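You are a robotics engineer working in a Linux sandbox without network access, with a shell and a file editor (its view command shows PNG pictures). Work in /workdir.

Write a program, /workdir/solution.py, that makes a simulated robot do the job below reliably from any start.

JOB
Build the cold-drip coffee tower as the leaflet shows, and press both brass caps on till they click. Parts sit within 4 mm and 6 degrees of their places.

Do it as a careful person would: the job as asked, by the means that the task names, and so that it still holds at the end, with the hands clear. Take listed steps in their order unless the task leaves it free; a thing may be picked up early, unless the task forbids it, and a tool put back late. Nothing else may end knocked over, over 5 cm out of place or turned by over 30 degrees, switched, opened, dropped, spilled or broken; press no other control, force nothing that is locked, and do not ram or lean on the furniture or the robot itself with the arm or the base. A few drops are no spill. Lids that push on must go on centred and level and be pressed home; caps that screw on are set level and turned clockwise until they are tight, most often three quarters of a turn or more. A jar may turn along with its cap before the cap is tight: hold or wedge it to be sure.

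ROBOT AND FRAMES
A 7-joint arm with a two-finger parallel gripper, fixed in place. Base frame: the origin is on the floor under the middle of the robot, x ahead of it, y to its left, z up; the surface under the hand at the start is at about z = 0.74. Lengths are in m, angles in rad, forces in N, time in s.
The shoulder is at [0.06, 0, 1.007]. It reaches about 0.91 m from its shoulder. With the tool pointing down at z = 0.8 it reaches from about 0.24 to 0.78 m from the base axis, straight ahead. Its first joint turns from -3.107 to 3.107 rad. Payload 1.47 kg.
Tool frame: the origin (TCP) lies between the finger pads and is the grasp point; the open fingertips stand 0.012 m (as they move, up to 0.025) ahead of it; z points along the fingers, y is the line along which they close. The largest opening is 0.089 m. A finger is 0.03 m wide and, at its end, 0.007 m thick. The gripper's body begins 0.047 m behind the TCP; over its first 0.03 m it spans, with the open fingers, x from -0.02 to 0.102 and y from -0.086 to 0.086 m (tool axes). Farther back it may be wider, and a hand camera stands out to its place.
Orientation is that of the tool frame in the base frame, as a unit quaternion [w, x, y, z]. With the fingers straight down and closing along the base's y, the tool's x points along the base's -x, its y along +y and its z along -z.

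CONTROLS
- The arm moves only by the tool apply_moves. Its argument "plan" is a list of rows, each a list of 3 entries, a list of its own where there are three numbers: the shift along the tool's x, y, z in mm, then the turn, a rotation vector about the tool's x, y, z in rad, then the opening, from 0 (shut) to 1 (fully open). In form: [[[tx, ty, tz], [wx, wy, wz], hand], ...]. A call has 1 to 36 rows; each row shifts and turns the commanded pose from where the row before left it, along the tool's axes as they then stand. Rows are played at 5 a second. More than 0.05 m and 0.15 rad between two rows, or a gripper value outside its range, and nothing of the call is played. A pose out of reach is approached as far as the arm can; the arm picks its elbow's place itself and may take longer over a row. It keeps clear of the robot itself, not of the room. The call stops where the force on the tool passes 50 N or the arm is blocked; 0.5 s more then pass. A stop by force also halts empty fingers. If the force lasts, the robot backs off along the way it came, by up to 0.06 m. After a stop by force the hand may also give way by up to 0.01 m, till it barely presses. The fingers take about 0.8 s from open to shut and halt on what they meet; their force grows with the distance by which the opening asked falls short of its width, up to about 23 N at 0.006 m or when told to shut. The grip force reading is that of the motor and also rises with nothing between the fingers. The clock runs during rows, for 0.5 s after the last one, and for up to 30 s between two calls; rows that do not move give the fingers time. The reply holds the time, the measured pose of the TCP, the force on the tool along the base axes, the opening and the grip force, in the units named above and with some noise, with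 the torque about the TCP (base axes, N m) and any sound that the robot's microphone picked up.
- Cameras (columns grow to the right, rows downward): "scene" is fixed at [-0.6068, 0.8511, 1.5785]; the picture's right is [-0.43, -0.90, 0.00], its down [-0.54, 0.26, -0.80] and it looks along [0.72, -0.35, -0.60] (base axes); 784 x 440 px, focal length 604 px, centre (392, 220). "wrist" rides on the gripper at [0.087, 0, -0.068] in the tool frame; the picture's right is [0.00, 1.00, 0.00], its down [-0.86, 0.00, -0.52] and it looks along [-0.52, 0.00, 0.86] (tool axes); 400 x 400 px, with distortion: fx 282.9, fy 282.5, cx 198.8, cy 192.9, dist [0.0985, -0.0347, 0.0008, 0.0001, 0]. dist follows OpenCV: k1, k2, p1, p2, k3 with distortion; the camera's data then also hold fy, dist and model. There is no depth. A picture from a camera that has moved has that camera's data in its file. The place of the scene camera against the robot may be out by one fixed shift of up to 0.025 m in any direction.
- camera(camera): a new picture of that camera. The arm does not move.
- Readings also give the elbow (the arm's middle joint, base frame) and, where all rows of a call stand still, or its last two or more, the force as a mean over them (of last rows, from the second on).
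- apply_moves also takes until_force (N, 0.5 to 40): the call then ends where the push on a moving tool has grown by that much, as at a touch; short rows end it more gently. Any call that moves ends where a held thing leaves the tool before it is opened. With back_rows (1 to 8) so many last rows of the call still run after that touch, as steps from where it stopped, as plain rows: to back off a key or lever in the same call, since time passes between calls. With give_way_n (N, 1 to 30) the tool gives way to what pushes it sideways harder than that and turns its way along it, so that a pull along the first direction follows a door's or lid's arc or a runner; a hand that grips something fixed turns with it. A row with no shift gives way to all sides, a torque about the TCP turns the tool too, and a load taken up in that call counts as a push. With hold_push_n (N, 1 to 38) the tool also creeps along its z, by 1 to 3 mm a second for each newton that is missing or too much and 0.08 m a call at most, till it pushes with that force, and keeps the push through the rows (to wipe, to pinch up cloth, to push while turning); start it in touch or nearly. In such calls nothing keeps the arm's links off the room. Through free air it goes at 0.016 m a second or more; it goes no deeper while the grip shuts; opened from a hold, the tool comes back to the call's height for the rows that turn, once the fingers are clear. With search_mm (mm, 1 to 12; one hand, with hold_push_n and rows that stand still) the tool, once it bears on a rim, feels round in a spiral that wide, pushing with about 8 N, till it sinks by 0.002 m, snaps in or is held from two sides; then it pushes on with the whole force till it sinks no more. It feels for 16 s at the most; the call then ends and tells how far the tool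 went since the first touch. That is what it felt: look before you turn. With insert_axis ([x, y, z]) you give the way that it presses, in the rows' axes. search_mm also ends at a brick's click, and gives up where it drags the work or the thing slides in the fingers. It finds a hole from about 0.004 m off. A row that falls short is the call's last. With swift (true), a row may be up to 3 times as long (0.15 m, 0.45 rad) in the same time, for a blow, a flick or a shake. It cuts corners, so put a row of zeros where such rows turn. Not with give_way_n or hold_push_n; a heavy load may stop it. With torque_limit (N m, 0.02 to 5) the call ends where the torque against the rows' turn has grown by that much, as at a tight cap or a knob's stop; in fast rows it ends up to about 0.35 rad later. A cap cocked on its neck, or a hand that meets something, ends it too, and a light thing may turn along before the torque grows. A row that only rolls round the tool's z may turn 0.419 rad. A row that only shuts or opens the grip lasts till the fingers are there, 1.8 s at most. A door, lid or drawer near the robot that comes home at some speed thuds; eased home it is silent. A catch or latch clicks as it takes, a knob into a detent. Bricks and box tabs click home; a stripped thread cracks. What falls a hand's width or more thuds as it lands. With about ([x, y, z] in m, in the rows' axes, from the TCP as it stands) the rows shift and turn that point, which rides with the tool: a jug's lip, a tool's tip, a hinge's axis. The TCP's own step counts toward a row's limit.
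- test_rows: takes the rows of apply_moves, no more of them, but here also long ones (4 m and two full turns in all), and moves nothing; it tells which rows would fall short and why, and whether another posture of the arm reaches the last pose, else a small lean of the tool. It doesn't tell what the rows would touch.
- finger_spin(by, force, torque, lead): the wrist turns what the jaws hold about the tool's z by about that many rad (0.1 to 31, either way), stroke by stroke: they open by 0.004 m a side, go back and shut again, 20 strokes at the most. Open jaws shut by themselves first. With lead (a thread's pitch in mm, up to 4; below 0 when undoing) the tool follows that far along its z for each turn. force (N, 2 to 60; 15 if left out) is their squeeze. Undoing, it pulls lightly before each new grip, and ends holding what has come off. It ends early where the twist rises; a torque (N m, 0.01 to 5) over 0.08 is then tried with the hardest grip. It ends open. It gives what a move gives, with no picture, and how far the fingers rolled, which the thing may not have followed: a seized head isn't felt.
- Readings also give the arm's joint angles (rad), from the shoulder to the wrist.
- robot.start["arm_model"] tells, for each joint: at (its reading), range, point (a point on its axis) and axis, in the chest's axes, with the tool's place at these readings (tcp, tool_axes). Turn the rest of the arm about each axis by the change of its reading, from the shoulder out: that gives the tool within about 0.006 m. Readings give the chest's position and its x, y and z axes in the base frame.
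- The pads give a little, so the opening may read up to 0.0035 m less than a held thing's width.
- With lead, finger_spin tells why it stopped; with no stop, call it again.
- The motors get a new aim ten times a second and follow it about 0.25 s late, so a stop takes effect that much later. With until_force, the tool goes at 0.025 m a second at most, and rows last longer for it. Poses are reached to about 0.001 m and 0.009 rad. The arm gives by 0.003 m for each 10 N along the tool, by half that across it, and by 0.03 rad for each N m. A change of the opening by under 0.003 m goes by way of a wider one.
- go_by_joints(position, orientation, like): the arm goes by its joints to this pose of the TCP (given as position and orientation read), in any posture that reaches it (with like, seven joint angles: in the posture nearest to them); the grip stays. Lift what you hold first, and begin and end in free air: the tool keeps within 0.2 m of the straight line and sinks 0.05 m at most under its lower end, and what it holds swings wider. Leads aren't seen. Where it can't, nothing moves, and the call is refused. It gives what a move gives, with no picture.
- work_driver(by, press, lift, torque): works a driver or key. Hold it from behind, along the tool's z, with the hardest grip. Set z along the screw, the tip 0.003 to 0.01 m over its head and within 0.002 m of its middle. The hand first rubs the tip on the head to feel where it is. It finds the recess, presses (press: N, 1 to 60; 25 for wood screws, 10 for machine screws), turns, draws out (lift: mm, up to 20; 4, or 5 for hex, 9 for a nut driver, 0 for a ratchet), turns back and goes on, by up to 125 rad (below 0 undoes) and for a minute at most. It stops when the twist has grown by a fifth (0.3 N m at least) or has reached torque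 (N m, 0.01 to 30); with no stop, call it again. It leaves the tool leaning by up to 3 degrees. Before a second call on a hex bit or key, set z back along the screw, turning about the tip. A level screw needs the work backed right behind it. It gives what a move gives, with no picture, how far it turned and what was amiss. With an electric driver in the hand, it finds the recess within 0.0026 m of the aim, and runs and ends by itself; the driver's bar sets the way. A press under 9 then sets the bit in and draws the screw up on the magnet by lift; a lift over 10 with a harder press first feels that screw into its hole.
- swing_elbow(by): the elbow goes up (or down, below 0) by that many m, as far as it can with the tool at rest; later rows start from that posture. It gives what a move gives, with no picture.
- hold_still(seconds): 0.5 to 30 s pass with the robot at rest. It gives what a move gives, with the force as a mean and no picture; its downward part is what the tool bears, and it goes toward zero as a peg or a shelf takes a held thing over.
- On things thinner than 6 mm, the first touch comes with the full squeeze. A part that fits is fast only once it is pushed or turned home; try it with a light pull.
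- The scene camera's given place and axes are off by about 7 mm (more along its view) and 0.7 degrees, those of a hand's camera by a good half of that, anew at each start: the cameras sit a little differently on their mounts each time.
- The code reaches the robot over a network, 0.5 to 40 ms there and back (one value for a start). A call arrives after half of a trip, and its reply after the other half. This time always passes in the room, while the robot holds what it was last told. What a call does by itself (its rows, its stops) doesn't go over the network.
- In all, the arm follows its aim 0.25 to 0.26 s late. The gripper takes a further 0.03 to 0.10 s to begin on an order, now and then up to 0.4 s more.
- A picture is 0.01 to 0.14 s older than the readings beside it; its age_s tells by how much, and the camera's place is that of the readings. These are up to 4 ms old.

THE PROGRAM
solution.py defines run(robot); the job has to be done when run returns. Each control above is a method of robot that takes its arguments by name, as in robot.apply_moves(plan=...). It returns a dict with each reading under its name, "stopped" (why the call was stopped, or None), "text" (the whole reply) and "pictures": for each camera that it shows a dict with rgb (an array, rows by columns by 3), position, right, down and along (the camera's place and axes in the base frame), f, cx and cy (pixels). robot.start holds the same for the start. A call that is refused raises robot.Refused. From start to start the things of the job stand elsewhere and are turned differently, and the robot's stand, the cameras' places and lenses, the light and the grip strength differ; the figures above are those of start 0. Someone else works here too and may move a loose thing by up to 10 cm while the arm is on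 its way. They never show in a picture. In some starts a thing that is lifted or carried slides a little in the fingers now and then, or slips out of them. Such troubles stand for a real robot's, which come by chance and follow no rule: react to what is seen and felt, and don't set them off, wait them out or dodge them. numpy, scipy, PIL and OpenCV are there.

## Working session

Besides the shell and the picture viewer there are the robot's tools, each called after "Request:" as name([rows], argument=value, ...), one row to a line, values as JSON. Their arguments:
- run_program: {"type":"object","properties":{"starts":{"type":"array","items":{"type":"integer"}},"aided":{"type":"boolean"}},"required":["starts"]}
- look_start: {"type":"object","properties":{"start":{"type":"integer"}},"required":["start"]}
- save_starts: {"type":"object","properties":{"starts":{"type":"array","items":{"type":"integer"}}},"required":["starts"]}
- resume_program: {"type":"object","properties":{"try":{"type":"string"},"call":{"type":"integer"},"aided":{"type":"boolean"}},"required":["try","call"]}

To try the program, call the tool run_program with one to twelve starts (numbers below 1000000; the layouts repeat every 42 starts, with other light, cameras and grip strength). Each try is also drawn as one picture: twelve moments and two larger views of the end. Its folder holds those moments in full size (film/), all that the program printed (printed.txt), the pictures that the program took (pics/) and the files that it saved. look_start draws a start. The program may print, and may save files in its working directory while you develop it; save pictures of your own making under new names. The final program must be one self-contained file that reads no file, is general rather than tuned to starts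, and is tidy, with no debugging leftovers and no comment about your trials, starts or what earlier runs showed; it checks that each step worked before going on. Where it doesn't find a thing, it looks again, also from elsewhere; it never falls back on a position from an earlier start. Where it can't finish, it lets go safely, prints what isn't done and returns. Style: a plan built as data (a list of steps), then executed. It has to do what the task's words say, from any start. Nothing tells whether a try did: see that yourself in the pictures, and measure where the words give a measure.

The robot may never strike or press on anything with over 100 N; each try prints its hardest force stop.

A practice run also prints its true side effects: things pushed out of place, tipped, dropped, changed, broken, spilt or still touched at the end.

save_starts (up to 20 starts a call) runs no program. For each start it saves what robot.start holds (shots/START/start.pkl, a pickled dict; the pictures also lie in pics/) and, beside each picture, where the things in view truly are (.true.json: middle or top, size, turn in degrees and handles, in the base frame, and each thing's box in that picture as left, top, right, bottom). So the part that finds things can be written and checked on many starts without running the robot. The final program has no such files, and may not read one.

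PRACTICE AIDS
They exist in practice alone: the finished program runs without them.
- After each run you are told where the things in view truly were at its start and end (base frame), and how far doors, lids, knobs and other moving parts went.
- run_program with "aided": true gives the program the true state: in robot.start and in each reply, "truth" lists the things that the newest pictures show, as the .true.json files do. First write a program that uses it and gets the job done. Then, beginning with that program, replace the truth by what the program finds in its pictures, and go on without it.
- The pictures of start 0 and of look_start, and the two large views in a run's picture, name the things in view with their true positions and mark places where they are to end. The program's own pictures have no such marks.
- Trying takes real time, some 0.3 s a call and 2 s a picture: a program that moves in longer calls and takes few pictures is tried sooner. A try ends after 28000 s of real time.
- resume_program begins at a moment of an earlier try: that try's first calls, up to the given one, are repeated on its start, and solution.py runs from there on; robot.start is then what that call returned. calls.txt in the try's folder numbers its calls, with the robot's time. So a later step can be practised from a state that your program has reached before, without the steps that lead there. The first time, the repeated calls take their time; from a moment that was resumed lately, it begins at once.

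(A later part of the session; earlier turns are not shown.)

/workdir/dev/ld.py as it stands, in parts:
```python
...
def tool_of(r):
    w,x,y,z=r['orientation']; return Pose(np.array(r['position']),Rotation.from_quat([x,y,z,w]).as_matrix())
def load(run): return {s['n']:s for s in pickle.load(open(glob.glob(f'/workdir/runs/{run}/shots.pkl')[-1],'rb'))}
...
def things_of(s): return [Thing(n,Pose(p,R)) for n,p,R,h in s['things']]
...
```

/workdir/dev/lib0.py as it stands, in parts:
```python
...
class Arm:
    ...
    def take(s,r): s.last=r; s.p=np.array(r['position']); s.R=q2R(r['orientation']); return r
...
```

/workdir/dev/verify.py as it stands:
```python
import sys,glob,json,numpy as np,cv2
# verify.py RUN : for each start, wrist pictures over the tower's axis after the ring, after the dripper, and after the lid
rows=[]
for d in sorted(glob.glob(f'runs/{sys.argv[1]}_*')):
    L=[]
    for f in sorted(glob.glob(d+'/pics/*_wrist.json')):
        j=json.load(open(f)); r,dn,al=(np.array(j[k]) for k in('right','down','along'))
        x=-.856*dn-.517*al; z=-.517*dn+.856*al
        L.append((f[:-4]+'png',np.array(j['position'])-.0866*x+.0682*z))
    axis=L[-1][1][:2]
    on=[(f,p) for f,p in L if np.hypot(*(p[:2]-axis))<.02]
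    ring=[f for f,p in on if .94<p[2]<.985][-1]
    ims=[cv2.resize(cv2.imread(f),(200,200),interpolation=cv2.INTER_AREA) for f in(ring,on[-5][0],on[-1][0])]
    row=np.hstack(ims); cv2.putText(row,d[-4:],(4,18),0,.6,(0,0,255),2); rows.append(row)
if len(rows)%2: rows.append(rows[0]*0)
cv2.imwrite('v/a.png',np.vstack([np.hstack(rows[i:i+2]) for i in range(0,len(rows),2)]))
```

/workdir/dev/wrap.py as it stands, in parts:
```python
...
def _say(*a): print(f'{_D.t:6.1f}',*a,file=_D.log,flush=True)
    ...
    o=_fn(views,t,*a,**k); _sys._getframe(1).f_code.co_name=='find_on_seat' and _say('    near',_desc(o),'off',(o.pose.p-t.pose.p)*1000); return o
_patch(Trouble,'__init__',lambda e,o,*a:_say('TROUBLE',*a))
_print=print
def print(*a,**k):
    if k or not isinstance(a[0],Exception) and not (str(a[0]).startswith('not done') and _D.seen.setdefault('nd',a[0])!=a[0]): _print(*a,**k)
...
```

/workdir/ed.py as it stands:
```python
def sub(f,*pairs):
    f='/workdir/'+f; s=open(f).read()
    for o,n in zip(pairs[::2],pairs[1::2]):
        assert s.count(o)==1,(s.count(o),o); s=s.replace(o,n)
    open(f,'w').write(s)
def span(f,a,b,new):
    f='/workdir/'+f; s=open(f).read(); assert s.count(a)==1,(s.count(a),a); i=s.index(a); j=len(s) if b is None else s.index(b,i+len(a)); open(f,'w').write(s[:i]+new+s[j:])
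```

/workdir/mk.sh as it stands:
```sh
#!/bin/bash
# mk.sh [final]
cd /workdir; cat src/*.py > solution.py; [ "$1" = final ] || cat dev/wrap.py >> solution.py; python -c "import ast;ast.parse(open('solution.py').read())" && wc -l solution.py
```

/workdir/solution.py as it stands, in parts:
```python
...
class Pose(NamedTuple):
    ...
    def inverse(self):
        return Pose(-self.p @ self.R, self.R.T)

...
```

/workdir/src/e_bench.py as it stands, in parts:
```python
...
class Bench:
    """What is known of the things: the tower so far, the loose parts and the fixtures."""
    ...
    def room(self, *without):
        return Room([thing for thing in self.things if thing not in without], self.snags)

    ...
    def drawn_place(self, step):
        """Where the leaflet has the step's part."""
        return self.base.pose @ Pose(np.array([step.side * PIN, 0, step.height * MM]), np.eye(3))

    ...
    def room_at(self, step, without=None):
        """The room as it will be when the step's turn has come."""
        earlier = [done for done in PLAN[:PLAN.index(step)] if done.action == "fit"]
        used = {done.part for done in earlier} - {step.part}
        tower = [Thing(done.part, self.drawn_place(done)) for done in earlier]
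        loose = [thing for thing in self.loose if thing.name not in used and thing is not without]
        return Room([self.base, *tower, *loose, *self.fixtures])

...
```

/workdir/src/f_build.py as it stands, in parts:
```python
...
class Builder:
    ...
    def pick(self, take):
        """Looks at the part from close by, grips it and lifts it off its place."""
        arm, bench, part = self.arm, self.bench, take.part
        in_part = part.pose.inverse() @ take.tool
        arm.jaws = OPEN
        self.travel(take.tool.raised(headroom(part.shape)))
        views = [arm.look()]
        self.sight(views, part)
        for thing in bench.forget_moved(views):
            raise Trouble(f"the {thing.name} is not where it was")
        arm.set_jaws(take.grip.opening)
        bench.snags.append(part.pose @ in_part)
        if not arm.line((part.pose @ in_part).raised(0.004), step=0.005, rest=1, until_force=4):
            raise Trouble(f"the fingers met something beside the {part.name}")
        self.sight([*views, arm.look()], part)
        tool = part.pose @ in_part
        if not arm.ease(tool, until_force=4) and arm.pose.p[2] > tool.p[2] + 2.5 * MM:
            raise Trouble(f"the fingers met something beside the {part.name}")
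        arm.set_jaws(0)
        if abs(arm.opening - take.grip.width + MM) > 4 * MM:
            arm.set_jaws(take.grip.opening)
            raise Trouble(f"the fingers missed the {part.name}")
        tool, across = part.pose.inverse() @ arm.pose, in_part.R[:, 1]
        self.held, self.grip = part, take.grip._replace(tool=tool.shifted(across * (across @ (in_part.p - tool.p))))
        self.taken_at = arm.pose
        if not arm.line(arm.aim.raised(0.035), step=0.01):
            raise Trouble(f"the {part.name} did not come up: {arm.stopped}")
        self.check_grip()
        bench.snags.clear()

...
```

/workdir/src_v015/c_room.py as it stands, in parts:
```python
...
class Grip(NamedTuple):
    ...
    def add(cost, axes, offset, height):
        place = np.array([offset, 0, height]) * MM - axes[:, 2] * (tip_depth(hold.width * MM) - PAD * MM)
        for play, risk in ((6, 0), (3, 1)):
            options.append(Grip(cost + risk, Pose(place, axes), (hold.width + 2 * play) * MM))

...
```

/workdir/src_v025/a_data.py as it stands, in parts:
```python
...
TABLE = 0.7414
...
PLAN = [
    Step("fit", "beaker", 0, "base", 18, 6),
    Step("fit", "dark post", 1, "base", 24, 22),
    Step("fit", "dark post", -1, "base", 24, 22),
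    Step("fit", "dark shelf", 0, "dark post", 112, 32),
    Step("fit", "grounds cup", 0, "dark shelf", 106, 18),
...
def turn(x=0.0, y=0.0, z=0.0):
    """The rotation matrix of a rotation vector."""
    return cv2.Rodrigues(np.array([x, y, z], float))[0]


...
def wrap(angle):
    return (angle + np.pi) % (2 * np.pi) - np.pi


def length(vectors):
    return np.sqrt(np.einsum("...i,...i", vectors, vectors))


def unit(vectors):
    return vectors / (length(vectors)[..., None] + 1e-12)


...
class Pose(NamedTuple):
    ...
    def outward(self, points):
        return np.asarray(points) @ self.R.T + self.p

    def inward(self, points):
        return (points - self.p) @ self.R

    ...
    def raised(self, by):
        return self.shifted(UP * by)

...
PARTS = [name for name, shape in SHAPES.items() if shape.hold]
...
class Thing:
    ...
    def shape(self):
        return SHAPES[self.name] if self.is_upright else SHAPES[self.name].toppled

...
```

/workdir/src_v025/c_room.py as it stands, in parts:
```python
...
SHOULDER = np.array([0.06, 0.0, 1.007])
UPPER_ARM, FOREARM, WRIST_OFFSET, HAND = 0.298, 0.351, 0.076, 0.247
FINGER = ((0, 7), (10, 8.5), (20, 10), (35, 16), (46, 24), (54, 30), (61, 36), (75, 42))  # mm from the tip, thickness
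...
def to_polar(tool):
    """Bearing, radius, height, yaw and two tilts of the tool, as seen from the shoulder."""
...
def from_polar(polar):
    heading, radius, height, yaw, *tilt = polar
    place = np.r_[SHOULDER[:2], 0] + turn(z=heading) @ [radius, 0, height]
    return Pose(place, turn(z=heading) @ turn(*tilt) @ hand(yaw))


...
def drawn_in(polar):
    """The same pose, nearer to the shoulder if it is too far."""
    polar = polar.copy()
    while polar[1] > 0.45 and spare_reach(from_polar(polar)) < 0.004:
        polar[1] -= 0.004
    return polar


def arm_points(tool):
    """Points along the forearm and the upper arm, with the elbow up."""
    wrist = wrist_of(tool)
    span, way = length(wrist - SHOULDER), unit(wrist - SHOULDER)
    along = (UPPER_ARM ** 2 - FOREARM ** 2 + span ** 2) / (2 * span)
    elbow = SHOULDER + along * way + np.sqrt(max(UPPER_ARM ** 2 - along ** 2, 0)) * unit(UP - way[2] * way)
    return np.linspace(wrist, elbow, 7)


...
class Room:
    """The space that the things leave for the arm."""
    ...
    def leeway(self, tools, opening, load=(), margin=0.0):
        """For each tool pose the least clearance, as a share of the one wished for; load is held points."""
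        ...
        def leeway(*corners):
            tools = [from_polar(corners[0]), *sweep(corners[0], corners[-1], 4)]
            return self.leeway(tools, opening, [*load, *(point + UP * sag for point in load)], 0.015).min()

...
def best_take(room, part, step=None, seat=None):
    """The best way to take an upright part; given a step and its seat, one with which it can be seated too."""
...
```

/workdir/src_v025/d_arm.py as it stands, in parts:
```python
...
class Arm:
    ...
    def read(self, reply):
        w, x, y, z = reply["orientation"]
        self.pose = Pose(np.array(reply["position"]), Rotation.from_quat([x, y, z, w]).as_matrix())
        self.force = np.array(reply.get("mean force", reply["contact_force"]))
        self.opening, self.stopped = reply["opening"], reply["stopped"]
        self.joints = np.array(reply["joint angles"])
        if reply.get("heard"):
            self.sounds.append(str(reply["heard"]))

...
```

```bash
cd /workdir && export OMP_NUM_THREADS=1 OPENBLAS_NUM_THREADS=1; python - <<'E'
from ed import *
sub('src/c_room.py','''UPPER_ARM, FOREARM, WRIST_OFFSET, HAND = 0.298, 0.351, 0.076, 0.247''','''UPPER_ARM, FOREARM, WRIST_OFFSET, WRIST_BULGE, HAND = 0.298, 0.351, 0.076, 0.05, 0.247''',
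'''    """Points along the forearm and the upper arm, with the elbow up."""''','''    """Points along the forearm, with the elbow up, and along the bulge to the right of its wrist end."""''',
'''    return np.linspace(wrist, elbow, 7)
''','''    forearm = np.linspace(wrist, elbow, 7)
    return np.vstack([forearm, forearm[:3] + WRIST_BULGE * unit(np.cross(wrist - tool.p, tool.R[:, 2]))])
''')
sub('src/d_arm.py','''        self.opening, self.stopped = reply["opening"], reply["stopped"]
''','''        leans = (line for line in reply.get("text", "").splitlines() if "leant on" in line)
        self.opening, self.stopped = reply["opening"], reply["stopped"] or next(leans, None)
''')
E
cat > dev/t3.py <<'E'
exec(open('/workdir/dev/ld.py').read())
seen=set()
for d in sorted(glob.glob('/workdir/runs/*/shots.pkl'))[::-1]:
    r=d.split('/')[-2]; lay=int(r.split('start')[1])%42
    if lay in seen or r[:3] in('023','024') or lay%2!=int(sys.argv[1]): continue
    try: s=[s for s in load(r).values() if s['step']][0]; th=things_of(s)
    except Exception: continue
    if s['step'][1]!='beaker' or len(th)<17: continue
    seen.add(lay); b=Bench(th[0]); b.loose=[t for t in th if t.name in PARTS]; b.fixtures=[t for t in th[1:] if t.name not in PARTS]; out=[]
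    if lay==2021%42: b.base.pose=Pose(np.array([.457,.476,TABLE]),turn(z=np.radians(-59)))
    for st in PLAN:
        if st.action!='fit': continue
        c=[]
        for WRIST_BULGE in (0,.05):
            c.append(min(best_take(b.room_at(st,p),p,st,b.drawn_place(st)).cost for p in b.loose if p.name==st.part))
        if abs(c[0]-c[1])>.15: out.append(f'{st.part} {c[0]:.1f}>{c[1]:.1f}')
    print(lay,*out,end='; ',flush=True)
E
(timeout 550 python dev/t3.py 0 >/tmp/o0 2>&1 & timeout 550 python dev/t3.py 1 >/tmp/o1 2>&1; wait); cat /tmp/o0 /tmp/o1 | grep -v "Warn\|abs(c" | cut -c1-1200
```

```text
34; 36; 32 pale shelf 8.7>10.2; 30; 28 pale shelf 13.1>inf; 22 pale shelf 9.7>10.5; 26; 24; 20 pale shelf 2.5>4.3; 4 pale shelf 16.1>inf; 18 pale shelf 5.7>8.1; 16 pale shelf 14.6>inf; 14 pale shelf 7.5>10.3; 8 pale shelf 14.6>inf; 12 pale shelf 1.6>2.3 dripper 3.0>3.5; 10 pale shelf 3.1>4.2; 6; 2 pale shelf 2.0>2.6; 0 pale shelf 2.1>2.2; 37; 35; 33; 31 pale shelf 3.2>4.3; 29 pale shelf 4.6>5.5; 27 pale shelf 2.3>3.9; 25 pale shelf 6.8>16.4; 23 pale shelf 4.8>5.2; 21 pale shelf 8.6>13.6 dripper 10.1>inf; 19; 17 pale shelf 2.9>5.0; 15; 13 pale shelf 4.8>4.9; 11 pale shelf 1.3>1.7; 9 pale shelf 6.7>10.8; 7 pale shelf 4.7>7.7; 5 pale shelf 5.1>6.0; 3; 1; 
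```

```bash
cd /workdir && awk 'length>120' src/*.py; ./mk.sh final && cp solution.py final_v029.py && cp -r src src_v029
```

```text
1985 solution.py
```

Request:
run_program(starts=[2021,2022,2023,2024,2025,2026,2027,2028,2029,2030,2031], aided=false)

```text
start 2021: the program ran to its end; ended at 528 s after 295 calls; force stops 0; side effects: none; picture: runs/029_start2021/film.png
truly, at the start (base frame, m): tower base middle [0.494, 0.502, 0.764], turned -61.0 degrees; coffee beaker middle [0.225, 0.533, 0.781], turned -132.0 degrees; dark post middle [0.567, 0.208, 0.809], turned -43.0 degrees; pale post middle [0.634, 0.282, 0.8], turned -43.0 degrees; dark post middle [0.6, 0.245, 0.809], turned -43.0 degrees; pale post middle [0.668, 0.318, 0.8], turned -43.0 degrees; dark shelf middle [0.3, 0.626, 0.759], turned -53.0 degrees; pale shelf middle [0.373, 0.682, 0.759], turned -53.0 degrees; grounds cup middle [0.282, 0.428, 0.769], turned -41.0 degrees; mesh filter middle [0.431, 0.336, 0.756], turned 165.0 degrees; drip ring middle [0.436, 0.207, 0.75], turned -111.0 degrees; brass dripper middle [0.387, 0.422, 0.76], turned 155.0 degrees; water flask middle [0.607, 0.364, 0.779], turned -55.0 degrees; flask lid middle [0.174, 0.468, 0.755], turned 39.0 degrees; brass cap middle [0.524, 0.319, 0.75], turned 126.0 degrees; brass cap middle [0.471, 0.277, 0.75], turned 0.0 degrees
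truly, at the end (base frame, m): tower base middle [0.494, 0.502, 0.764], turned -61.0 degrees; coffee beaker middle [0.493, 0.503, 0.798], turned -103.0 degrees; dark post middle [0.526, 0.444, 0.826], turned 6.0 degrees; pale post middle [0.462, 0.56, 0.916], turned -14.0 degrees; dark post middle [0.462, 0.559, 0.826], turned 26.0 degrees; pale post middle [0.526, 0.444, 0.916], turned -124.0 degrees; dark shelf middle [0.494, 0.501, 0.859], turned 119.0 degrees; pale shelf middle [0.494, 0.501, 0.951], turned -61.0 degrees; grounds cup middle [0.495, 0.502, 0.874], turned -52.0 degrees; mesh filter middle [0.496, 0.503, 0.885], turned -156.0 degrees; drip ring middle [0.494, 0.503, 0.903], turned -92.0 degrees; brass dripper middle [0.494, 0.502, 0.955], turned 113.0 degrees; water flask middle [0.495, 0.502, 0.998], turned 54.0 degrees; flask lid middle [0.496, 0.502, 1.042], turned 38.0 degrees; brass cap middle [0.526, 0.444, 0.966], turned -176.0 degrees; brass cap middle [0.462, 0.56, 0.966], turned 19.0 degrees

start 2022: the program ran to its end; ended at 503 s after 296 calls; force stops 0; side effects: none; picture: runs/029_start2022/film.png
truly, at the start (base frame, m): tower base middle [0.401, 0.35, 0.764], turned 138.0 degrees; coffee beaker middle [0.266, 0.283, 0.781], turned 78.0 degrees; dark post middle [0.534, 0.172, 0.809], turned -38.0 degrees; pale post middle [0.595, 0.251, 0.8], turned -38.0 degrees; dark post middle [0.564, 0.212, 0.809], turned -38.0 degrees; pale post middle [0.625, 0.291, 0.8], turned -38.0 degrees; dark shelf middle [0.274, 0.572, 0.759], turned 126.0 degrees; pale shelf middle [0.482, 0.469, 0.747], turned -18.0 degrees; grounds cup middle [0.151, 0.379, 0.769], turned 49.0 degrees; mesh filter middle [0.228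, 0.41, 0.756], turned 50.0 degrees; drip ring middle [0.324, 0.213, 0.75], turned -37.0 degrees; brass dripper middle [0.412, 0.195, 0.76], turned 150.0 degrees; water flask middle [0.583, 0.375, 0.779], turned -57.0 degrees; flask lid middle [0.083, 0.455, 0.755], turned -141.0 degrees; brass cap middle [0.502, 0.255, 0.75], turned -91.0 degrees; brass cap middle [0.443, 0.141, 0.75], turned -162.0 degrees
truly, at the end (base frame, m): tower base middle [0.401, 0.35, 0.764], turned 138.0 degrees; coffee beaker middle [0.399, 0.35, 0.798], turned 76.0 degrees; dark post middle [0.45, 0.306, 0.826], turned -30.0 degrees; pale post middle [0.352, 0.394, 0.916], turned -40.0 degrees; dark post middle [0.352, 0.394, 0.826], turned -10.0 degrees; pale post middle [0.45, 0.306, 0.916], turned -100.0 degrees; dark shelf middle [0.401, 0.351, 0.859], turned 138.0 degrees; pale shelf middle [0.401, 0.35, 0.951], turned 138.0 degrees; grounds cup middle [0.402, 0.351, 0.874], turned 16.0 degrees; drip ring middle [0.403, 0.352, 0.903], turned -30.0 degrees; brass dripper middle [0.401, 0.35, 0.955], turned 169.0 degrees; water flask middle [0.401, 0.35, 0.998], turned 81.0 degrees; flask lid middle [0.401, 0.351, 1.042], turned -133.0 degrees; brass cap middle [0.45, 0.306, 0.966], turned -23.0 degrees; brass cap middle [0.352, 0.394, 0.966], turned -134.0 degrees

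start 2023: the program ran to its end; ended at 609 s after 322 calls; force stops 0; side effects: none; picture: runs/029_start2023/film.png
truly, at the start (base frame, m): tower base middle [0.292, 0.576, 0.764], turned -45.0 degrees; coffee beaker middle [0.015, 0.556, 0.781], turned -26.0 degrees; dark post middle [0.388, 0.33, 0.809], turned -50.0 degrees; pale post middle [0.465, 0.395, 0.8], turned -50.0 degrees; dark post middle [0.426, 0.363, 0.809], turned -50.0 degrees; pale post middle [0.503, 0.427, 0.8], turned -50.0 degrees; dark shelf middle [0.066, 0.672, 0.759], turned -40.0 degrees; pale shelf middle [0.173, 0.748, 0.759], turned -49.0 degrees; grounds cup middle [0.106, 0.448, 0.769], turned 153.0 degrees; mesh filter middle [0.36, 0.438, 0.756], turned -167.0 degrees; drip ring middle [0.338, 0.219, 0.75], turned 152.0 degrees; brass dripper middle [0.589, 0.553, 0.758], turned 147.0 degrees; water flask middle [0.273, 0.368, 0.779], turned -161.0 degrees; flask lid middle [-0.038, 0.644, 0.755], turned -67.0 degrees; brass cap middle [0.127, 0.548, 0.75], turned 94.0 degrees; brass cap middle [0.302, 0.276, 0.75], turned -178.0 degrees
truly, at the end (base frame, m): tower base middle [0.292, 0.576, 0.764], turned -45.0 degrees; coffee beaker middle [0.292, 0.577, 0.798], turned -51.0 degrees; dark post middle [0.246, 0.623, 0.826], turned -5.0 degrees; pale post middle [0.338, 0.53, 0.916], turned -25.0 degrees; dark post middle [0.339, 0.529, 0.826], turned -25.0 degrees; pale post middle [0.246, 0.623, 0.916], turned -15.0 degrees; dark shelf middle [0.292, 0.576, 0.859], turned 135.0 degrees; pale shelf middle [0.291, 0.577, 0.951], turned -46.0 degrees; grounds cup middle [0.292, 0.577, 0.874], turned 138.0 degrees; drip ring middle [0.292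, 0.577, 0.903], turned 177.0 degrees; brass dripper middle [0.29, 0.577, 0.955], turned -139.0 degrees; water flask middle [0.29, 0.578, 0.998], turned -146.0 degrees; flask lid middle [0.291, 0.577, 1.042], turned -2.0 degrees; brass cap middle [0.246, 0.623, 0.966], turned 89.0 degrees; brass cap middle [0.338, 0.529, 0.966], turned -173.0 degrees

start 2024: the program ran to its end; ended at 722 s after 376 calls; force stops 0; side effects: none; picture: runs/029_start2024/film.png
truly, at the start (base frame, m): tower base middle [0.4, 0.495, 0.764], turned -43.0 degrees; coffee beaker middle [0.219, 0.526, 0.781], turned 22.0 degrees; dark post middle [0.546, 0.299, 0.809], turned -48.0 degrees; pale post middle [0.621, 0.365, 0.8], turned -48.0 degrees; dark post middle [0.583, 0.332, 0.809], turned -48.0 degrees; pale post middle [0.658, 0.398, 0.8], turned -48.0 degrees; dark shelf middle [0.248, 0.651, 0.759], turned -36.0 degrees; pale shelf middle [0.405, 0.694, 0.755], turned 142.0 degrees; grounds cup middle [0.464, 0.216, 0.769], turned -101.0 degrees; mesh filter middle [0.295, 0.446, 0.756], turned -171.0 degrees; drip ring middle [0.377, 0.36, 0.75], turned -45.0 degrees; brass dripper middle [0.611, 0.462, 0.76], turned -49.0 degrees; water flask middle [0.479, 0.337, 0.779], turned 125.0 degrees; flask lid middle [0.17, 0.595, 0.755], turned -45.0 degrees; brass cap middle [0.492, 0.551, 0.75], turned -178.0 degrees; brass cap middle [0.322, 0.286, 0.75], turned 169.0 degrees
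truly, at the end (base frame, m): tower base middle [0.4, 0.495, 0.764], turned -43.0 degrees; coffee beaker middle [0.399, 0.495, 0.798], turned 10.0 degrees; dark post middle [0.448, 0.45, 0.826], turned -31.0 degrees; pale post middle [0.351, 0.54, 0.916], turned -51.0 degrees; dark post middle [0.351, 0.54, 0.826], turned -21.0 degrees; pale post middle [0.448, 0.45, 0.916], turned -31.0 degrees; dark shelf middle [0.4, 0.495, 0.859], turned 137.0 degrees; pale shelf middle [0.4, 0.495, 0.951], turned 137.0 degrees; grounds cup middle [0.402, 0.495, 0.874], turned -84.0 degrees; drip ring middle [0.401, 0.495, 0.903], turned 12.0 degrees; brass dripper middle [0.4, 0.496, 0.955], turned 138.0 degrees; water flask middle [0.399, 0.496, 0.998], turned 122.0 degrees; flask lid middle [0.399, 0.496, 1.042], turned -58.0 degrees; brass cap middle [0.448, 0.45, 0.966], turned 13.0 degrees; brass cap middle [0.351, 0.54, 0.966], turned 176.0 degrees
the brass cap is not where it was

start 2025: the program ran to its end; ended at 609 s after 325 calls; force stops 0; side effects: none; picture: runs/029_start2025/film.png
truly, at the start (base frame, m): tower base middle [0.298, 0.538, 0.764], turned -38.0 degrees; coffee beaker middle [0.289, 0.36, 0.781], turned -62.0 degrees; dark post middle [0.464, 0.332, 0.809], turned -49.0 degrees; pale post middle [0.539, 0.398, 0.8], turned -49.0 degrees; dark post middle [0.501, 0.365, 0.809], turned -49.0 degrees; pale post middle [0.576, 0.431, 0.8], turned -49.0 degrees; dark shelf middle [0.142, 0.695, 0.759], turned -46.0 degrees; pale shelf middle [0.209, 0.759, 0.759], turned -46.0 degrees; grounds cup middle [0.167, 0.452, 0.769], turned 36.0 degrees; mesh filter middle [0.378, 0.676, 0.756], turned 27.0 degrees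; drip ring middle [0.395, 0.278, 0.75], turned -127.0 degrees; brass dripper middle [0.107, 0.533, 0.76], turned 137.0 degrees; water flask middle [0.427, 0.403, 0.779], turned 34.0 degrees; flask lid middle [0.053, 0.662, 0.755], turned -124.0 degrees; brass cap middle [0.233, 0.329, 0.75], turned 135.0 degrees; brass cap middle [0.327, 0.258, 0.75], turned 108.0 degrees
truly, at the end (base frame, m): tower base middle [0.298, 0.538, 0.764], turned -38.0 degrees; coffee beaker middle [0.298, 0.538, 0.798], turned -60.0 degrees; dark post middle [0.35, 0.497, 0.826], turned -26.0 degrees; pale post middle [0.246, 0.578, 0.916], turned -47.0 degrees; dark post middle [0.246, 0.578, 0.826], turned -16.0 degrees; pale post middle [0.35, 0.497, 0.916], turned -147.0 degrees; dark shelf middle [0.297, 0.537, 0.859], turned 142.0 degrees; pale shelf middle [0.297, 0.538, 0.951], turned -38.0 degrees; grounds cup middle [0.298, 0.537, 0.874], turned -2.0 degrees; drip ring middle [0.298, 0.536, 0.903], turned -105.0 degrees; brass dripper middle [0.297, 0.539, 0.955], turned 109.0 degrees; water flask middle [0.297, 0.539, 0.998], turned 66.0 degrees; flask lid middle [0.296, 0.539, 1.042], turned -111.0 degrees; brass cap middle [0.246, 0.578, 0.966], turned 148.0 degrees; brass cap middle [0.35, 0.497, 0.966], turned 120.0 degrees

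start 2026: the program ran to its end; ended at 537 s after 295 calls; force stops 0; side effects: none; picture: runs/029_start2026/film.png
truly, at the start (base frame, m): tower base middle [0.308, 0.47, 0.764], turned -45.0 degrees; coffee beaker middle [0.188, 0.333, 0.781], turned 37.0 degrees; dark post middle [0.478, 0.27, 0.809], turned -44.0 degrees; pale post middle [0.548, 0.342, 0.8], turned -44.0 degrees; dark post middle [0.513, 0.306, 0.809], turned -44.0 degrees; pale post middle [0.583, 0.378, 0.8], turned -44.0 degrees; dark shelf middle [0.092, 0.567, 0.747], turned 136.0 degrees; pale shelf middle [0.217, 0.698, 0.759], turned 128.0 degrees; grounds cup middle [0.115, 0.412, 0.769], turned 91.0 degrees; mesh filter middle [0.236, 0.397, 0.756], turned -73.0 degrees; drip ring middle [0.288, 0.284, 0.75], turned -72.0 degrees; brass dripper middle [0.364, 0.199, 0.76], turned -111.0 degrees; water flask middle [0.317, 0.607, 0.779], turned 54.0 degrees; flask lid middle [0.027, 0.512, 0.755], turned 163.0 degrees; brass cap middle [0.437, 0.397, 0.75], turned 53.0 degrees; brass cap middle [0.396, 0.337, 0.75], turned 84.0 degrees
truly, at the end (base frame, m): tower base middle [0.308, 0.47, 0.764], turned -45.0 degrees; coffee beaker middle [0.307, 0.471, 0.798], turned 32.0 degrees; dark post middle [0.261, 0.517, 0.826], turned -9.0 degrees; pale post middle [0.26, 0.517, 0.916], turned -49.0 degrees; dark shelf middle [0.308, 0.47, 0.859], turned -45.0 degrees; pale shelf middle [0.308, 0.47, 0.951], turned 134.0 degrees; grounds cup middle [0.308, 0.469, 0.874], turned 76.0 degrees; drip ring middle [0.307, 0.47, 0.903], turned -57.0 degrees; brass dripper middle [0.308, 0.47, 0.955], turned -77.0 degrees; water flask middle [0.308, 0.47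, 0.998], turned -70.0 degrees; flask lid middle [0.308, 0.471, 1.042], turned -162.0 degrees; brass cap middle [0.26, 0.517, 0.966], turned 179.0 degrees

start 2027: the program ran to its end; ended at 604 s after 347 calls; force stops 0; side effects: none; picture: runs/029_start2027/film.png
truly, at the start (base frame, m): tower base middle [0.324, 0.479, 0.764], turned -50.0 degrees; coffee beaker middle [0.077, 0.48, 0.781], turned -102.0 degrees; dark post middle [0.439, 0.275, 0.809], turned -41.0 degrees; pale post middle [0.505, 0.35, 0.8], turned -41.0 degrees; dark post middle [0.472, 0.312, 0.809], turned -41.0 degrees; pale post middle [0.539, 0.387, 0.8], turned -41.0 degrees; dark shelf middle [0.135, 0.602, 0.759], turned 99.0 degrees; pale shelf middle [0.206, 0.685, 0.759], turned -48.0 degrees; grounds cup middle [0.201, 0.414, 0.769], turned -63.0 degrees; mesh filter middle [0.215, 0.315, 0.756], turned 148.0 degrees; drip ring middle [0.363, 0.189, 0.75], turned 109.0 degrees; brass dripper middle [0.499, 0.229, 0.759], turned -78.0 degrees; water flask middle [0.656, 0.386, 0.777], turned 75.0 degrees; flask lid middle [-0.001, 0.553, 0.755], turned -47.0 degrees; brass cap middle [0.262, 0.359, 0.75], turned 37.0 degrees; brass cap middle [0.46, 0.393, 0.75], turned -27.0 degrees
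truly, at the end (base frame, m): tower base middle [0.324, 0.479, 0.764], turned -50.0 degrees; coffee beaker middle [0.323, 0.479, 0.798], turned -131.0 degrees; dark post middle [0.366, 0.429, 0.826], turned -31.0 degrees; pale post middle [0.281, 0.53, 0.916], turned -12.0 degrees; dark post middle [0.281, 0.53, 0.826], turned -11.0 degrees; pale post middle [0.366, 0.429, 0.916], turned -1.0 degrees; dark shelf middle [0.323, 0.479, 0.859], turned 130.0 degrees; pale shelf middle [0.323, 0.48, 0.951], turned 130.0 degrees; grounds cup middle [0.324, 0.479, 0.874], turned -102.0 degrees; drip ring middle [0.324, 0.479, 0.903], turned 136.0 degrees; brass dripper middle [0.323, 0.48, 0.955], turned -39.0 degrees; water flask middle [0.323, 0.479, 0.998], turned 94.0 degrees; flask lid middle [0.323, 0.479, 1.042], turned 3.0 degrees; brass cap middle [0.366, 0.429, 0.966], turned 98.0 degrees; brass cap middle [0.281, 0.53, 0.966], turned 46.0 degrees
the arm was stopped on its way: stopped in row 7: the held thing left the tool; the commanded pose is now the measured one
the arm was stopped on its way: stopped in row 7: the held thing left the tool; the commanded pose is now the measured one

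start 2028: the program ran to its end; ended at 643 s after 354 calls; force stops 0; side effects: none; picture: runs/029_start2028/film.png
truly, at the start (base frame, m): tower base middle [0.405, 0.472, 0.764], turned -44.0 degrees; coffee beaker middle [0.063, 0.496, 0.78], turned 48.0 degrees; dark post middle [0.528, 0.337, 0.809], turned -53.0 degrees; pale post middle [0.608, 0.396, 0.8], turned -53.0 degrees; dark post middle [0.568, 0.367, 0.809], turned -53.0 degrees; pale post middle [0.648, 0.426, 0.8], turned -53.0 degrees; dark shelf middle [0.221, 0.619, 0.759], turned -43.0 degrees; pale shelf middle [0.284, 0.686, 0.759], turned -43.0 degrees; grounds cup middle [0.206, 0.429, 0.769], turned 62.0 degrees; mesh filter middle [0.445, 0.293, 0.756], turned -176.0 degrees; drip ring middle [0.309, 0.302, 0.75], turned 152.0 degrees; brass dripper middle [0.474, 0.562, 0.76], turned 174.0 degrees; water flask middle [0.402, 0.211, 0.779], turned -114.0 degrees; flask lid middle [0.162, 0.528, 0.755], turned -99.0 degrees; brass cap middle [0.314, 0.402, 0.75], turned -157.0 degrees; brass cap middle [0.242, 0.361, 0.75], turned -177.0 degrees
truly, at the end (base frame, m): tower base middle [0.405, 0.472, 0.764], turned -44.0 degrees; coffee beaker middle [0.405, 0.472, 0.798], turned 69.0 degrees; dark post middle [0.452, 0.426, 0.826], turned -48.0 degrees; pale post middle [0.358, 0.518, 0.916], turned -68.0 degrees; dark post middle [0.358, 0.518, 0.826], turned -28.0 degrees; pale post middle [0.453, 0.426, 0.916], turned -48.0 degrees; dark shelf middle [0.405, 0.472, 0.859], turned 136.0 degrees; pale shelf middle [0.405, 0.472, 0.951], turned 135.0 degrees; grounds cup middle [0.405, 0.472, 0.874], turned 48.0 degrees; drip ring middle [0.405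, 0.472, 0.903], turned 157.0 degrees; brass dripper middle [0.404, 0.473, 0.955], turned 150.0 degrees; water flask middle [0.405, 0.473, 0.998], turned -89.0 degrees; flask lid middle [0.405, 0.474, 1.042], turned -114.0 degrees; brass cap middle [0.453, 0.426, 0.966], turned 165.0 degrees; brass cap middle [0.358, 0.518, 0.966], turned -172.0 degrees
the arm was stopped on its way: stopped in row 7: the held thing left the tool; the commanded pose is now the measured one

start 2029: the program ran to its end; ended at 570 s after 321 calls; force stops 0; side effects: none; picture: runs/029_start2029/film.png
truly, at the start (base frame, m): tower base middle [0.328, 0.44, 0.764], turned -141.0 degrees; coffee beaker middle [0.121, 0.418, 0.781], turned 0.0 degrees; dark post middle [0.509, 0.216, 0.809], turned -46.0 degrees; pale post middle [0.582, 0.286, 0.8], turned -46.0 degrees; dark post middle [0.545, 0.251, 0.809], turned -46.0 degrees; pale post middle [0.618, 0.32, 0.8], turned -46.0 degrees; dark shelf middle [0.198, 0.572, 0.759], turned -70.0 degrees; pale shelf middle [0.27, 0.657, 0.757], turned 132.0 degrees; grounds cup middle [0.166, 0.333, 0.769], turned -136.0 degrees; mesh filter middle [0.259, 0.294, 0.756], turned 159.0 degrees; drip ring middle [0.331, 0.205, 0.75], turned 112.0 degrees; brass dripper middle [0.414, 0.371, 0.76], turned -52.0 degrees; water flask middle [0.42, 0.27, 0.779], turned -145.0 degrees; flask lid middle [0.045, 0.516, 0.755], turned 69.0 degrees; brass cap middle [0.395, 0.123, 0.75], turned -142.0 degrees; brass cap middle [0.464, 0.175, 0.75], turned -85.0 degrees
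truly, at the end (base frame, m): tower base middle [0.328, 0.44, 0.764], turned -141.0 degrees; coffee beaker middle [0.327, 0.44, 0.798], turned -21.0 degrees; dark post middle [0.277, 0.399, 0.826], turned -19.0 degrees; pale post middle [0.38, 0.482, 0.916], turned -48.0 degrees; dark post middle [0.38, 0.481, 0.826], turned -7.0 degrees; pale post middle [0.276, 0.399, 0.916], turned -132.0 degrees; dark shelf middle [0.328, 0.441, 0.859], turned -141.0 degrees; pale shelf middle [0.328, 0.441, 0.951], turned -141.0 degrees; grounds cup middle [0.329, 0.442, 0.874], turned -156.0 degrees; drip ring middle [0.329, 0.442, 0.903], turned 130.0 degrees; brass dripper middle [0.329, 0.442, 0.955], turned 16.0 degrees; water flask middle [0.329, 0.442, 0.998], turned -127.0 degrees; flask lid middle [0.33, 0.441, 1.042], turned 108.0 degrees; brass cap middle [0.38, 0.482, 0.966], turned -104.0 degrees; brass cap middle [0.276, 0.399, 0.966], turned -97.0 degrees
the arm was stopped on its way: stopped in row 8: the held thing left the tool; the commanded pose is now the measured one

start 2030: the program ran to its end; ended at 697 s after 366 calls; force stops 0; side effects: none; picture: runs/029_start2030/film.png
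truly, at the start (base frame, m): tower base middle [0.303, 0.498, 0.764], turned -138.0 degrees; coffee beaker middle [0.153, 0.584, 0.781], turned 72.0 degrees; dark post middle [0.456, 0.317, 0.809], turned -41.0 degrees; pale post middle [0.522, 0.392, 0.8], turned -41.0 degrees; dark post middle [0.489, 0.354, 0.809], turned -41.0 degrees; pale post middle [0.555, 0.429, 0.8], turned -41.0 degrees; dark shelf middle [0.18, 0.7, 0.759], turned -42.0 degrees; pale shelf middle [0.317, 0.718, 0.756], turned 136.0 degrees; grounds cup middle [0.15, 0.431, 0.769], turned -11.0 degrees; mesh filter middle [0.278, 0.283, 0.756], turned 13.0 degrees; drip ring middle [0.44, 0.444, 0.75], turned -33.0 degrees; brass dripper middle [0.645, 0.527, 0.758], turned -123.0 degrees; water flask middle [0.499, 0.529, 0.779], turned -116.0 degrees; flask lid middle [0.032, 0.632, 0.755], turned -158.0 degrees; brass cap middle [0.412, 0.575, 0.75], turned 13.0 degrees; brass cap middle [0.385, 0.278, 0.75], turned -72.0 degrees
truly, at the end (base frame, m): tower base middle [0.303, 0.498, 0.764], turned -138.0 degrees; coffee beaker middle [0.304, 0.499, 0.798], turned 53.0 degrees; dark post middle [0.254, 0.454, 0.826], turned -10.0 degrees; pale post middle [0.353, 0.542, 0.916], turned -19.0 degrees; dark post middle [0.352, 0.542, 0.826], turned -19.0 degrees; pale post middle [0.254, 0.454, 0.916], turned -9.0 degrees; dark shelf middle [0.304, 0.498, 0.859], turned 42.0 degrees; pale shelf middle [0.303, 0.499, 0.951], turned 42.0 degrees; grounds cup middle [0.304, 0.499, 0.874], turned -14.0 degrees; mesh filter middle [0.305, 0.5, 0.885], turned 28.0 degrees; drip ring middle [0.304, 0.5, 0.903], turned -20.0 degrees; brass dripper middle [0.304, 0.499, 0.955], turned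 -110.0 degrees; water flask middle [0.305, 0.499, 0.998], turned 36.0 degrees; flask lid middle [0.305, 0.5, 1.042], turned -106.0 degrees; brass cap middle [0.254, 0.454, 0.966], turned 54.0 degrees; brass cap middle [0.353, 0.542, 0.966], turned -50.0 degrees
there is no free way for the arm
there is no free way for the arm

start 2031: the program ran to its end; ended at 811 s after 414 calls; force stops 0; side effects: none; picture: runs/029_start2031/film.png
truly, at the start (base frame, m): tower base middle [0.378, 0.541, 0.764], turned -45.0 degrees; coffee beaker middle [0.202, 0.486, 0.781], turned 121.0 degrees; dark post middle [0.511, 0.302, 0.809], turned -46.0 degrees; pale post middle [0.583, 0.371, 0.8], turned -46.0 degrees; dark post middle [0.547, 0.336, 0.809], turned -46.0 degrees; pale post middle [0.619, 0.406, 0.8], turned -46.0 degrees; dark shelf middle [0.216, 0.677, 0.759], turned 166.0 degrees; pale shelf middle [0.406, 0.675, 0.754], turned -48.0 degrees; grounds cup middle [0.222, 0.372, 0.767], turned 15.0 degrees; mesh filter middle [0.481, 0.397, 0.756], turned 74.0 degrees; drip ring middle [0.306, 0.441, 0.75], turned 140.0 degrees; brass dripper middle [0.489, 0.575, 0.76], turned 121.0 degrees; water flask middle [0.559, 0.461, 0.779], turned -25.0 degrees; flask lid middle [0.103, 0.575, 0.755], turned -110.0 degrees; brass cap middle [0.356, 0.327, 0.75], turned 164.0 degrees; brass cap middle [0.436, 0.31, 0.75], turned 75.0 degrees
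truly, at the end (base frame, m): tower base middle [0.378, 0.541, 0.764], turned -45.0 degrees; coffee beaker middle [0.378, 0.543, 0.798], turned 105.0 degrees; dark post middle [0.425, 0.494, 0.826], turned -28.0 degrees; pale post middle [0.332, 0.587, 0.916], turned -39.0 degrees; dark post middle [0.332, 0.587, 0.826], turned -11.0 degrees; pale post middle [0.424, 0.494, 0.916], turned -114.0 degrees; dark shelf middle [0.378, 0.542, 0.859], turned -45.0 degrees; pale shelf middle [0.379, 0.541, 0.951], turned 135.0 degrees; grounds cup middle [0.379, 0.542, 0.874], turned 10.0 degrees; mesh filter middle [0.379, 0.543, 0.885], turned 70.0 degrees; drip ring middle [0.379, 0.543, 0.903], turned 103.0 degrees; brass dripper middle [0.38, 0.541, 0.955], turned 19.0 degrees; water flask middle [0.379, 0.541, 0.998], turned 104.0 degrees; flask lid middle [0.379, 0.542, 1.042], turned -86.0 degrees; brass cap middle [0.332, 0.587, 0.966], turned -171.0 degrees; brass cap middle [0.424, 0.494, 0.966], turned 90.0 degrees
the arm was stopped on its way: stopped in row 8: the held thing left the tool; the commanded pose is now the measured one
the dark post has slipped off the pads
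```

```bash
cd /workdir && python dev/verify.py 029 && python - <<'E'
from ed import *
sub('dev/wrap.py',"_say('TROUBLE',*a))","_say('TROUBLE',*a,'<'.join(f.name for f in _tb.extract_stack()[::-1][3:12])))")
E
./mk.sh
```

```text
2089 solution.py
```

View /workdir/v/a.png

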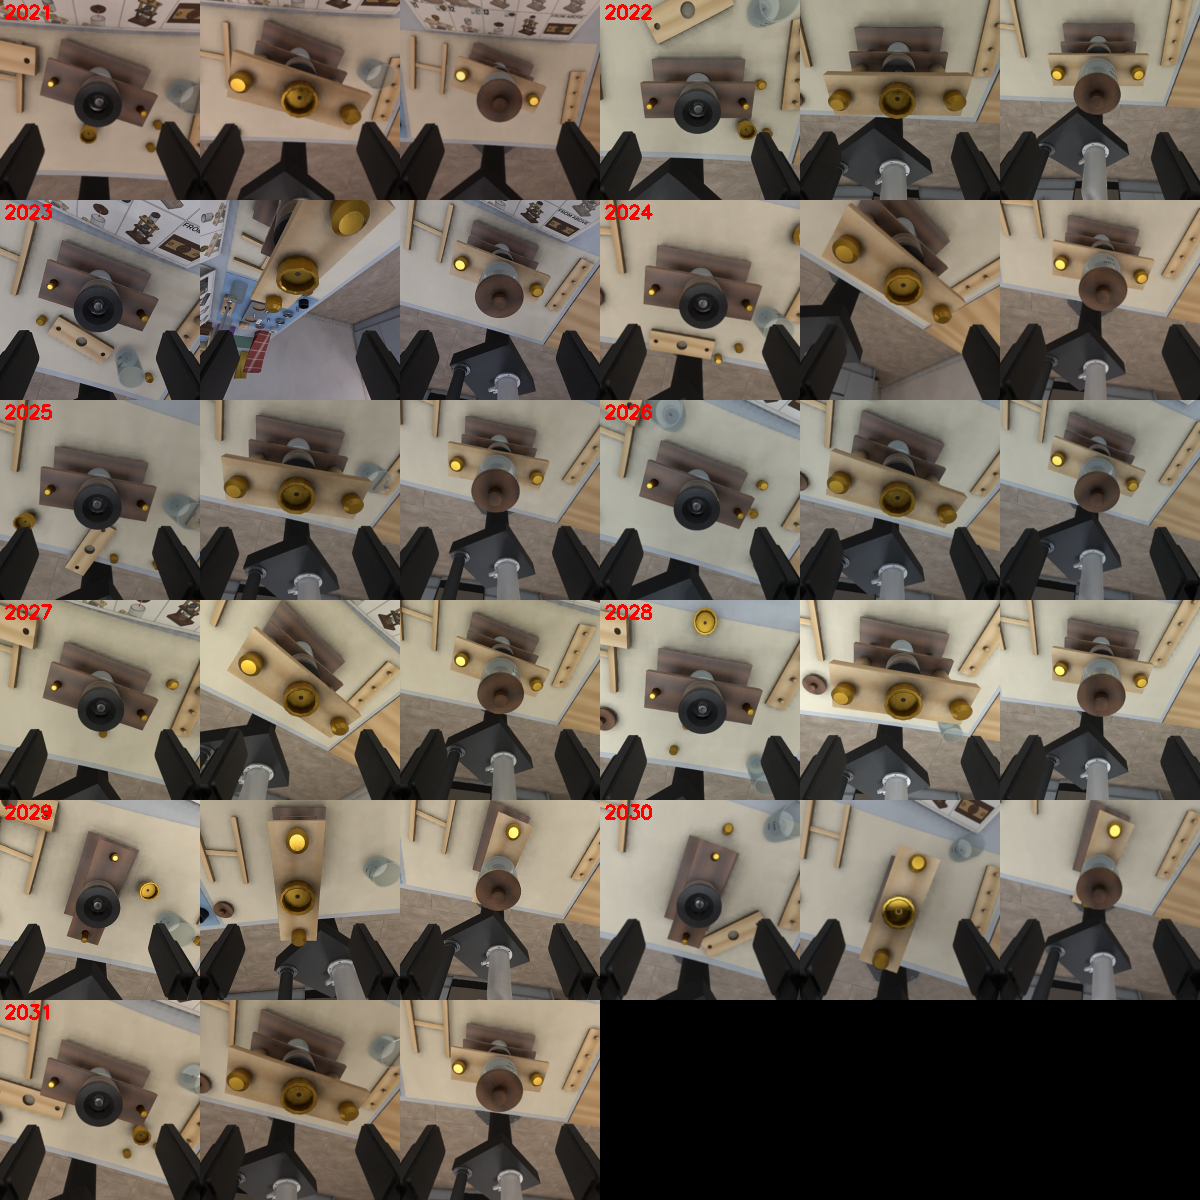

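Request:
run_program(starts=[2030], aided=true)

```text
start 2030: the program ran to its end; ended at 674 s after 364 calls; force stops 0; side effects: none; picture: runs/030_start2030/film.png
truly, at the start (base frame, m): tower base middle [0.303, 0.498, 0.764], turned -138.0 degrees; coffee beaker middle [0.153, 0.584, 0.781], turned 72.0 degrees; dark post middle [0.456, 0.317, 0.809], turned -41.0 degrees; pale post middle [0.522, 0.392, 0.8], turned -41.0 degrees; dark post middle [0.489, 0.354, 0.809], turned -41.0 degrees; pale post middle [0.555, 0.429, 0.8], turned -41.0 degrees; dark shelf middle [0.18, 0.7, 0.759], turned -42.0 degrees; pale shelf middle [0.317, 0.718, 0.756], turned 136.0 degrees; grounds cup middle [0.15, 0.431, 0.769], turned -11.0 degrees; mesh filter middle [0.278, 0.283, 0.756], turned 13.0 degrees; drip ring middle [0.44, 0.444, 0.75], turned -33.0 degrees; brass dripper middle [0.645, 0.527, 0.758], turned -123.0 degrees; water flask middle [0.499, 0.529, 0.779], turned -116.0 degrees; flask lid middle [0.032, 0.632, 0.755], turned -158.0 degrees; brass cap middle [0.412, 0.575, 0.75], turned 13.0 degrees; brass cap middle [0.385, 0.278, 0.75], turned -72.0 degrees
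truly, at the end (base frame, m): tower base middle [0.303, 0.498, 0.764], turned -138.0 degrees; coffee beaker middle [0.303, 0.498, 0.798], turned 53.0 degrees; dark post middle [0.254, 0.454, 0.826], turned -9.0 degrees; pale post middle [0.352, 0.542, 0.916], turned -17.0 degrees; dark post middle [0.352, 0.542, 0.826], turned -17.0 degrees; pale post middle [0.254, 0.453, 0.916], turned -19.0 degrees; dark shelf middle [0.303, 0.497, 0.859], turned 42.0 degrees; pale shelf middle [0.303, 0.497, 0.951], turned 41.0 degrees; grounds cup middle [0.303, 0.498, 0.874], turned -9.0 degrees; mesh filter middle [0.303, 0.499, 0.885], turned 25.0 degrees; drip ring middle [0.304, 0.498, 0.903], turned -21.0 degrees; brass dripper middle [0.303, 0.498, 0.955], turned -108.0 degrees; water flask middle [0.304, 0.498, 0.998], turned 36.0 degrees; flask lid middle [0.304, 0.498, 1.042], turned -106.0 degrees; brass cap middle [0.254, 0.453, 0.966], turned 72.0 degrees; brass cap middle [0.352, 0.542, 0.966], turned -50.0 degrees
t 674.4 pics 95 cpu 125
```

```bash
cd /workdir && cp final_v029.py solution.py; grep -B3 -A1 "TROUBLE" runs/030_start2030/log.txt | cut -c1-190; grep "TAKE" runs/030_start2030/log.txt | cut -c1-120 | tail -9
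```

```text
 475.9 #257 pick<fit<attempt n=3 p=[413.5 575.9 770.7] err=[-0.3 -0.2  0.1] 0.3d F=[-0.2  0.5 -0.2] w=34.0/34 {'until_force': 4}   
 477.0 #258 pick<fit<attempt n=2 p=[413.6 575.9 770.8] err=[-0.2 -0.2  0.2] 0.3d F=[-0.  -0.2 -0.2] w=21.7/0    
 478.4 #259 pick<fit<attempt n=4 p=[413.4 575.4 805.7] err=[-0.4 -0.7  0.1] 0.3d F=[ 0.3  0.5 -0.1] w=21.7/0    
 478.4 TROUBLE there is no free way for the arm go_over<travel<seat_held<fit<_new<attempt<build<run<run
 481.6 #261 rise<recover<attempt n=5 p=[414.1 576.2 845.9] err=[0.7 0.7 0. ] 0.0d F=[ 0.2 -0.2 -0.1] w=21.7/0    
 481.6 TROUBLE there is no free way for the arm go_over<travel<set_down<recover<attempt<build<run<run<<module>
 484.9 #263 rise<recover<attempt n=5 p=[413.8 575.6 886.3] err=[-0.4 -0.6  0.6] 0.0d F=[0.1 0.  0.1] w=21.7/0    
 349.7     TAKE pale post cost 0.2/0.0 [ 0.  0. 79.] [0. 0.] lean 0.01 w 34 spare 118 yaw -0.0
 378.7     TAKE pale post cost 0.2/0.0 [ 0.  0. 79.] [0. 0.] lean 0.01 w 34 spare 68 yaw -0.0
 409.5     TAKE pale shelf cost 0.3/0.0 [ 0.   0.  23.6] [0. 0.] lean 0.00 w 68 spare 216 yaw -0.6
 438.1     TAKE brass cap cost 0.3/0.0 [ 0.   0.  28.5] [0. 0.] lean -0.01 w 34 spare 185 yaw -0.0
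 465.5     TAKE brass cap cost 4.6/0.4 [ 2.1  0.  29.4] [0.  8.6] lean -0.14 w 34 spare 24 yaw -0.7
 546.5     TAKE brass cap cost 0.3/0.0 [ 0.   0.  28.5] [0. 0.] lean 0.00 w 34 spare 204 yaw 0.0
 578.6     TAKE dripper cost 5.8/2.1 [-5.5  0.  49.9] [  0.  -25.8] lean 0.38 w 54 spare 26 yaw 0.1
 608.3     TAKE water flask cost 0.8/0.0 [ 0.   0.  71.2] [0. 0.] lean -0.01 w 70 spare 39 yaw -2.4
 643.9     TAKE flask lid cost 1.3/0.0 [ 0.  0. 41.] [0. 0.] lean 0.02 w 30 spare 99 yaw -1.4
```

```bash
cd /workdir && export OMP_NUM_THREADS=1 OPENBLAS_NUM_THREADS=1; cat > dev/t4.py <<'E'
exec(open('/workdir/dev/ld.py').read())
S=load('030_start2030'); s=[s for s in S.values() if s['last']['time']<476][-1]; th=things_of(s)
tool=tool_of(s['last']); cap=min(th,key=lambda t:length(t.middle-tool.p)); tool=Pose(np.array([.4135,.5759,.7707]),tool.R)
load=tool.inward(cap.pose.outward(cap.shape.hull)); room=Room([t for t in th if t is not cap]); start=to_polar(tool.raised(.035))
lw=lambda p,r=room:r.leeway([from_polar(p)],.0217,load,.015)[0]
print('straight up',[(round(z,2),round(drawn_in(np.r_[start[:2],z,start[3:]])[1]-start[1],3).item(),round(lw(drawn_in(np.r_[start[:2],z,start[3:]])),2).item()) for z in np.arange(.806,1.16,.03).tolist()])
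for z in (.806,.86,.9): print(z,[(t.name,round(v,2).item()) for t in room.things if (v:=lw(np.r_[start[:2],z,start[3:]],Room([t])))<1])
E
python dev/t4.py
```

```text
straight up [(0.81, 0.0, 0.61), (0.84, 0.0, 0.62), (0.87, 0.0, 0.67), (0.9, 0.0, 0.75), (0.93, -0.008, 1.0), (0.96, -0.02, 0.55), (0.99, -0.028, 0.42), (1.02, -0.04, 1.0), (1.05, -0.056, 1.0), (1.08, -0.072, 1.0), (1.11, -0.092, 1.0), (1.14, -0.112, 1.0)]
0.806 [('dark shelf', 0.76), ('pale post', 0.81), ('pale shelf', 0.61), ('brass cap', 0.83), ('leaflet', 0.81)]
0.86 [('pale post', 0.98), ('pale shelf', 0.67), ('brass cap', 0.89)]
0.9 [('pale shelf', 0.79)]
```

```bash
cd /workdir && python - <<'E'
from ed import *
sub('src/f_build.py','''        bench.snags.append(part.pose @ in_part)
''','','''        in_part = part.pose.inverse() @ take.tool
''','''        in_part = part.pose.inverse() @ take.tool
        bench.snags.append(take.tool)
''')
E
awk 'length>120' src/*.py; ./mk.sh final && cp solution.py final_v031.py && diff final_v029.py solution.py
```

```text
1985 solution.py
1676a1677
>         bench.snags.append(take.tool)
1684d1684
<         bench.snags.append(part.pose @ in_part)
```

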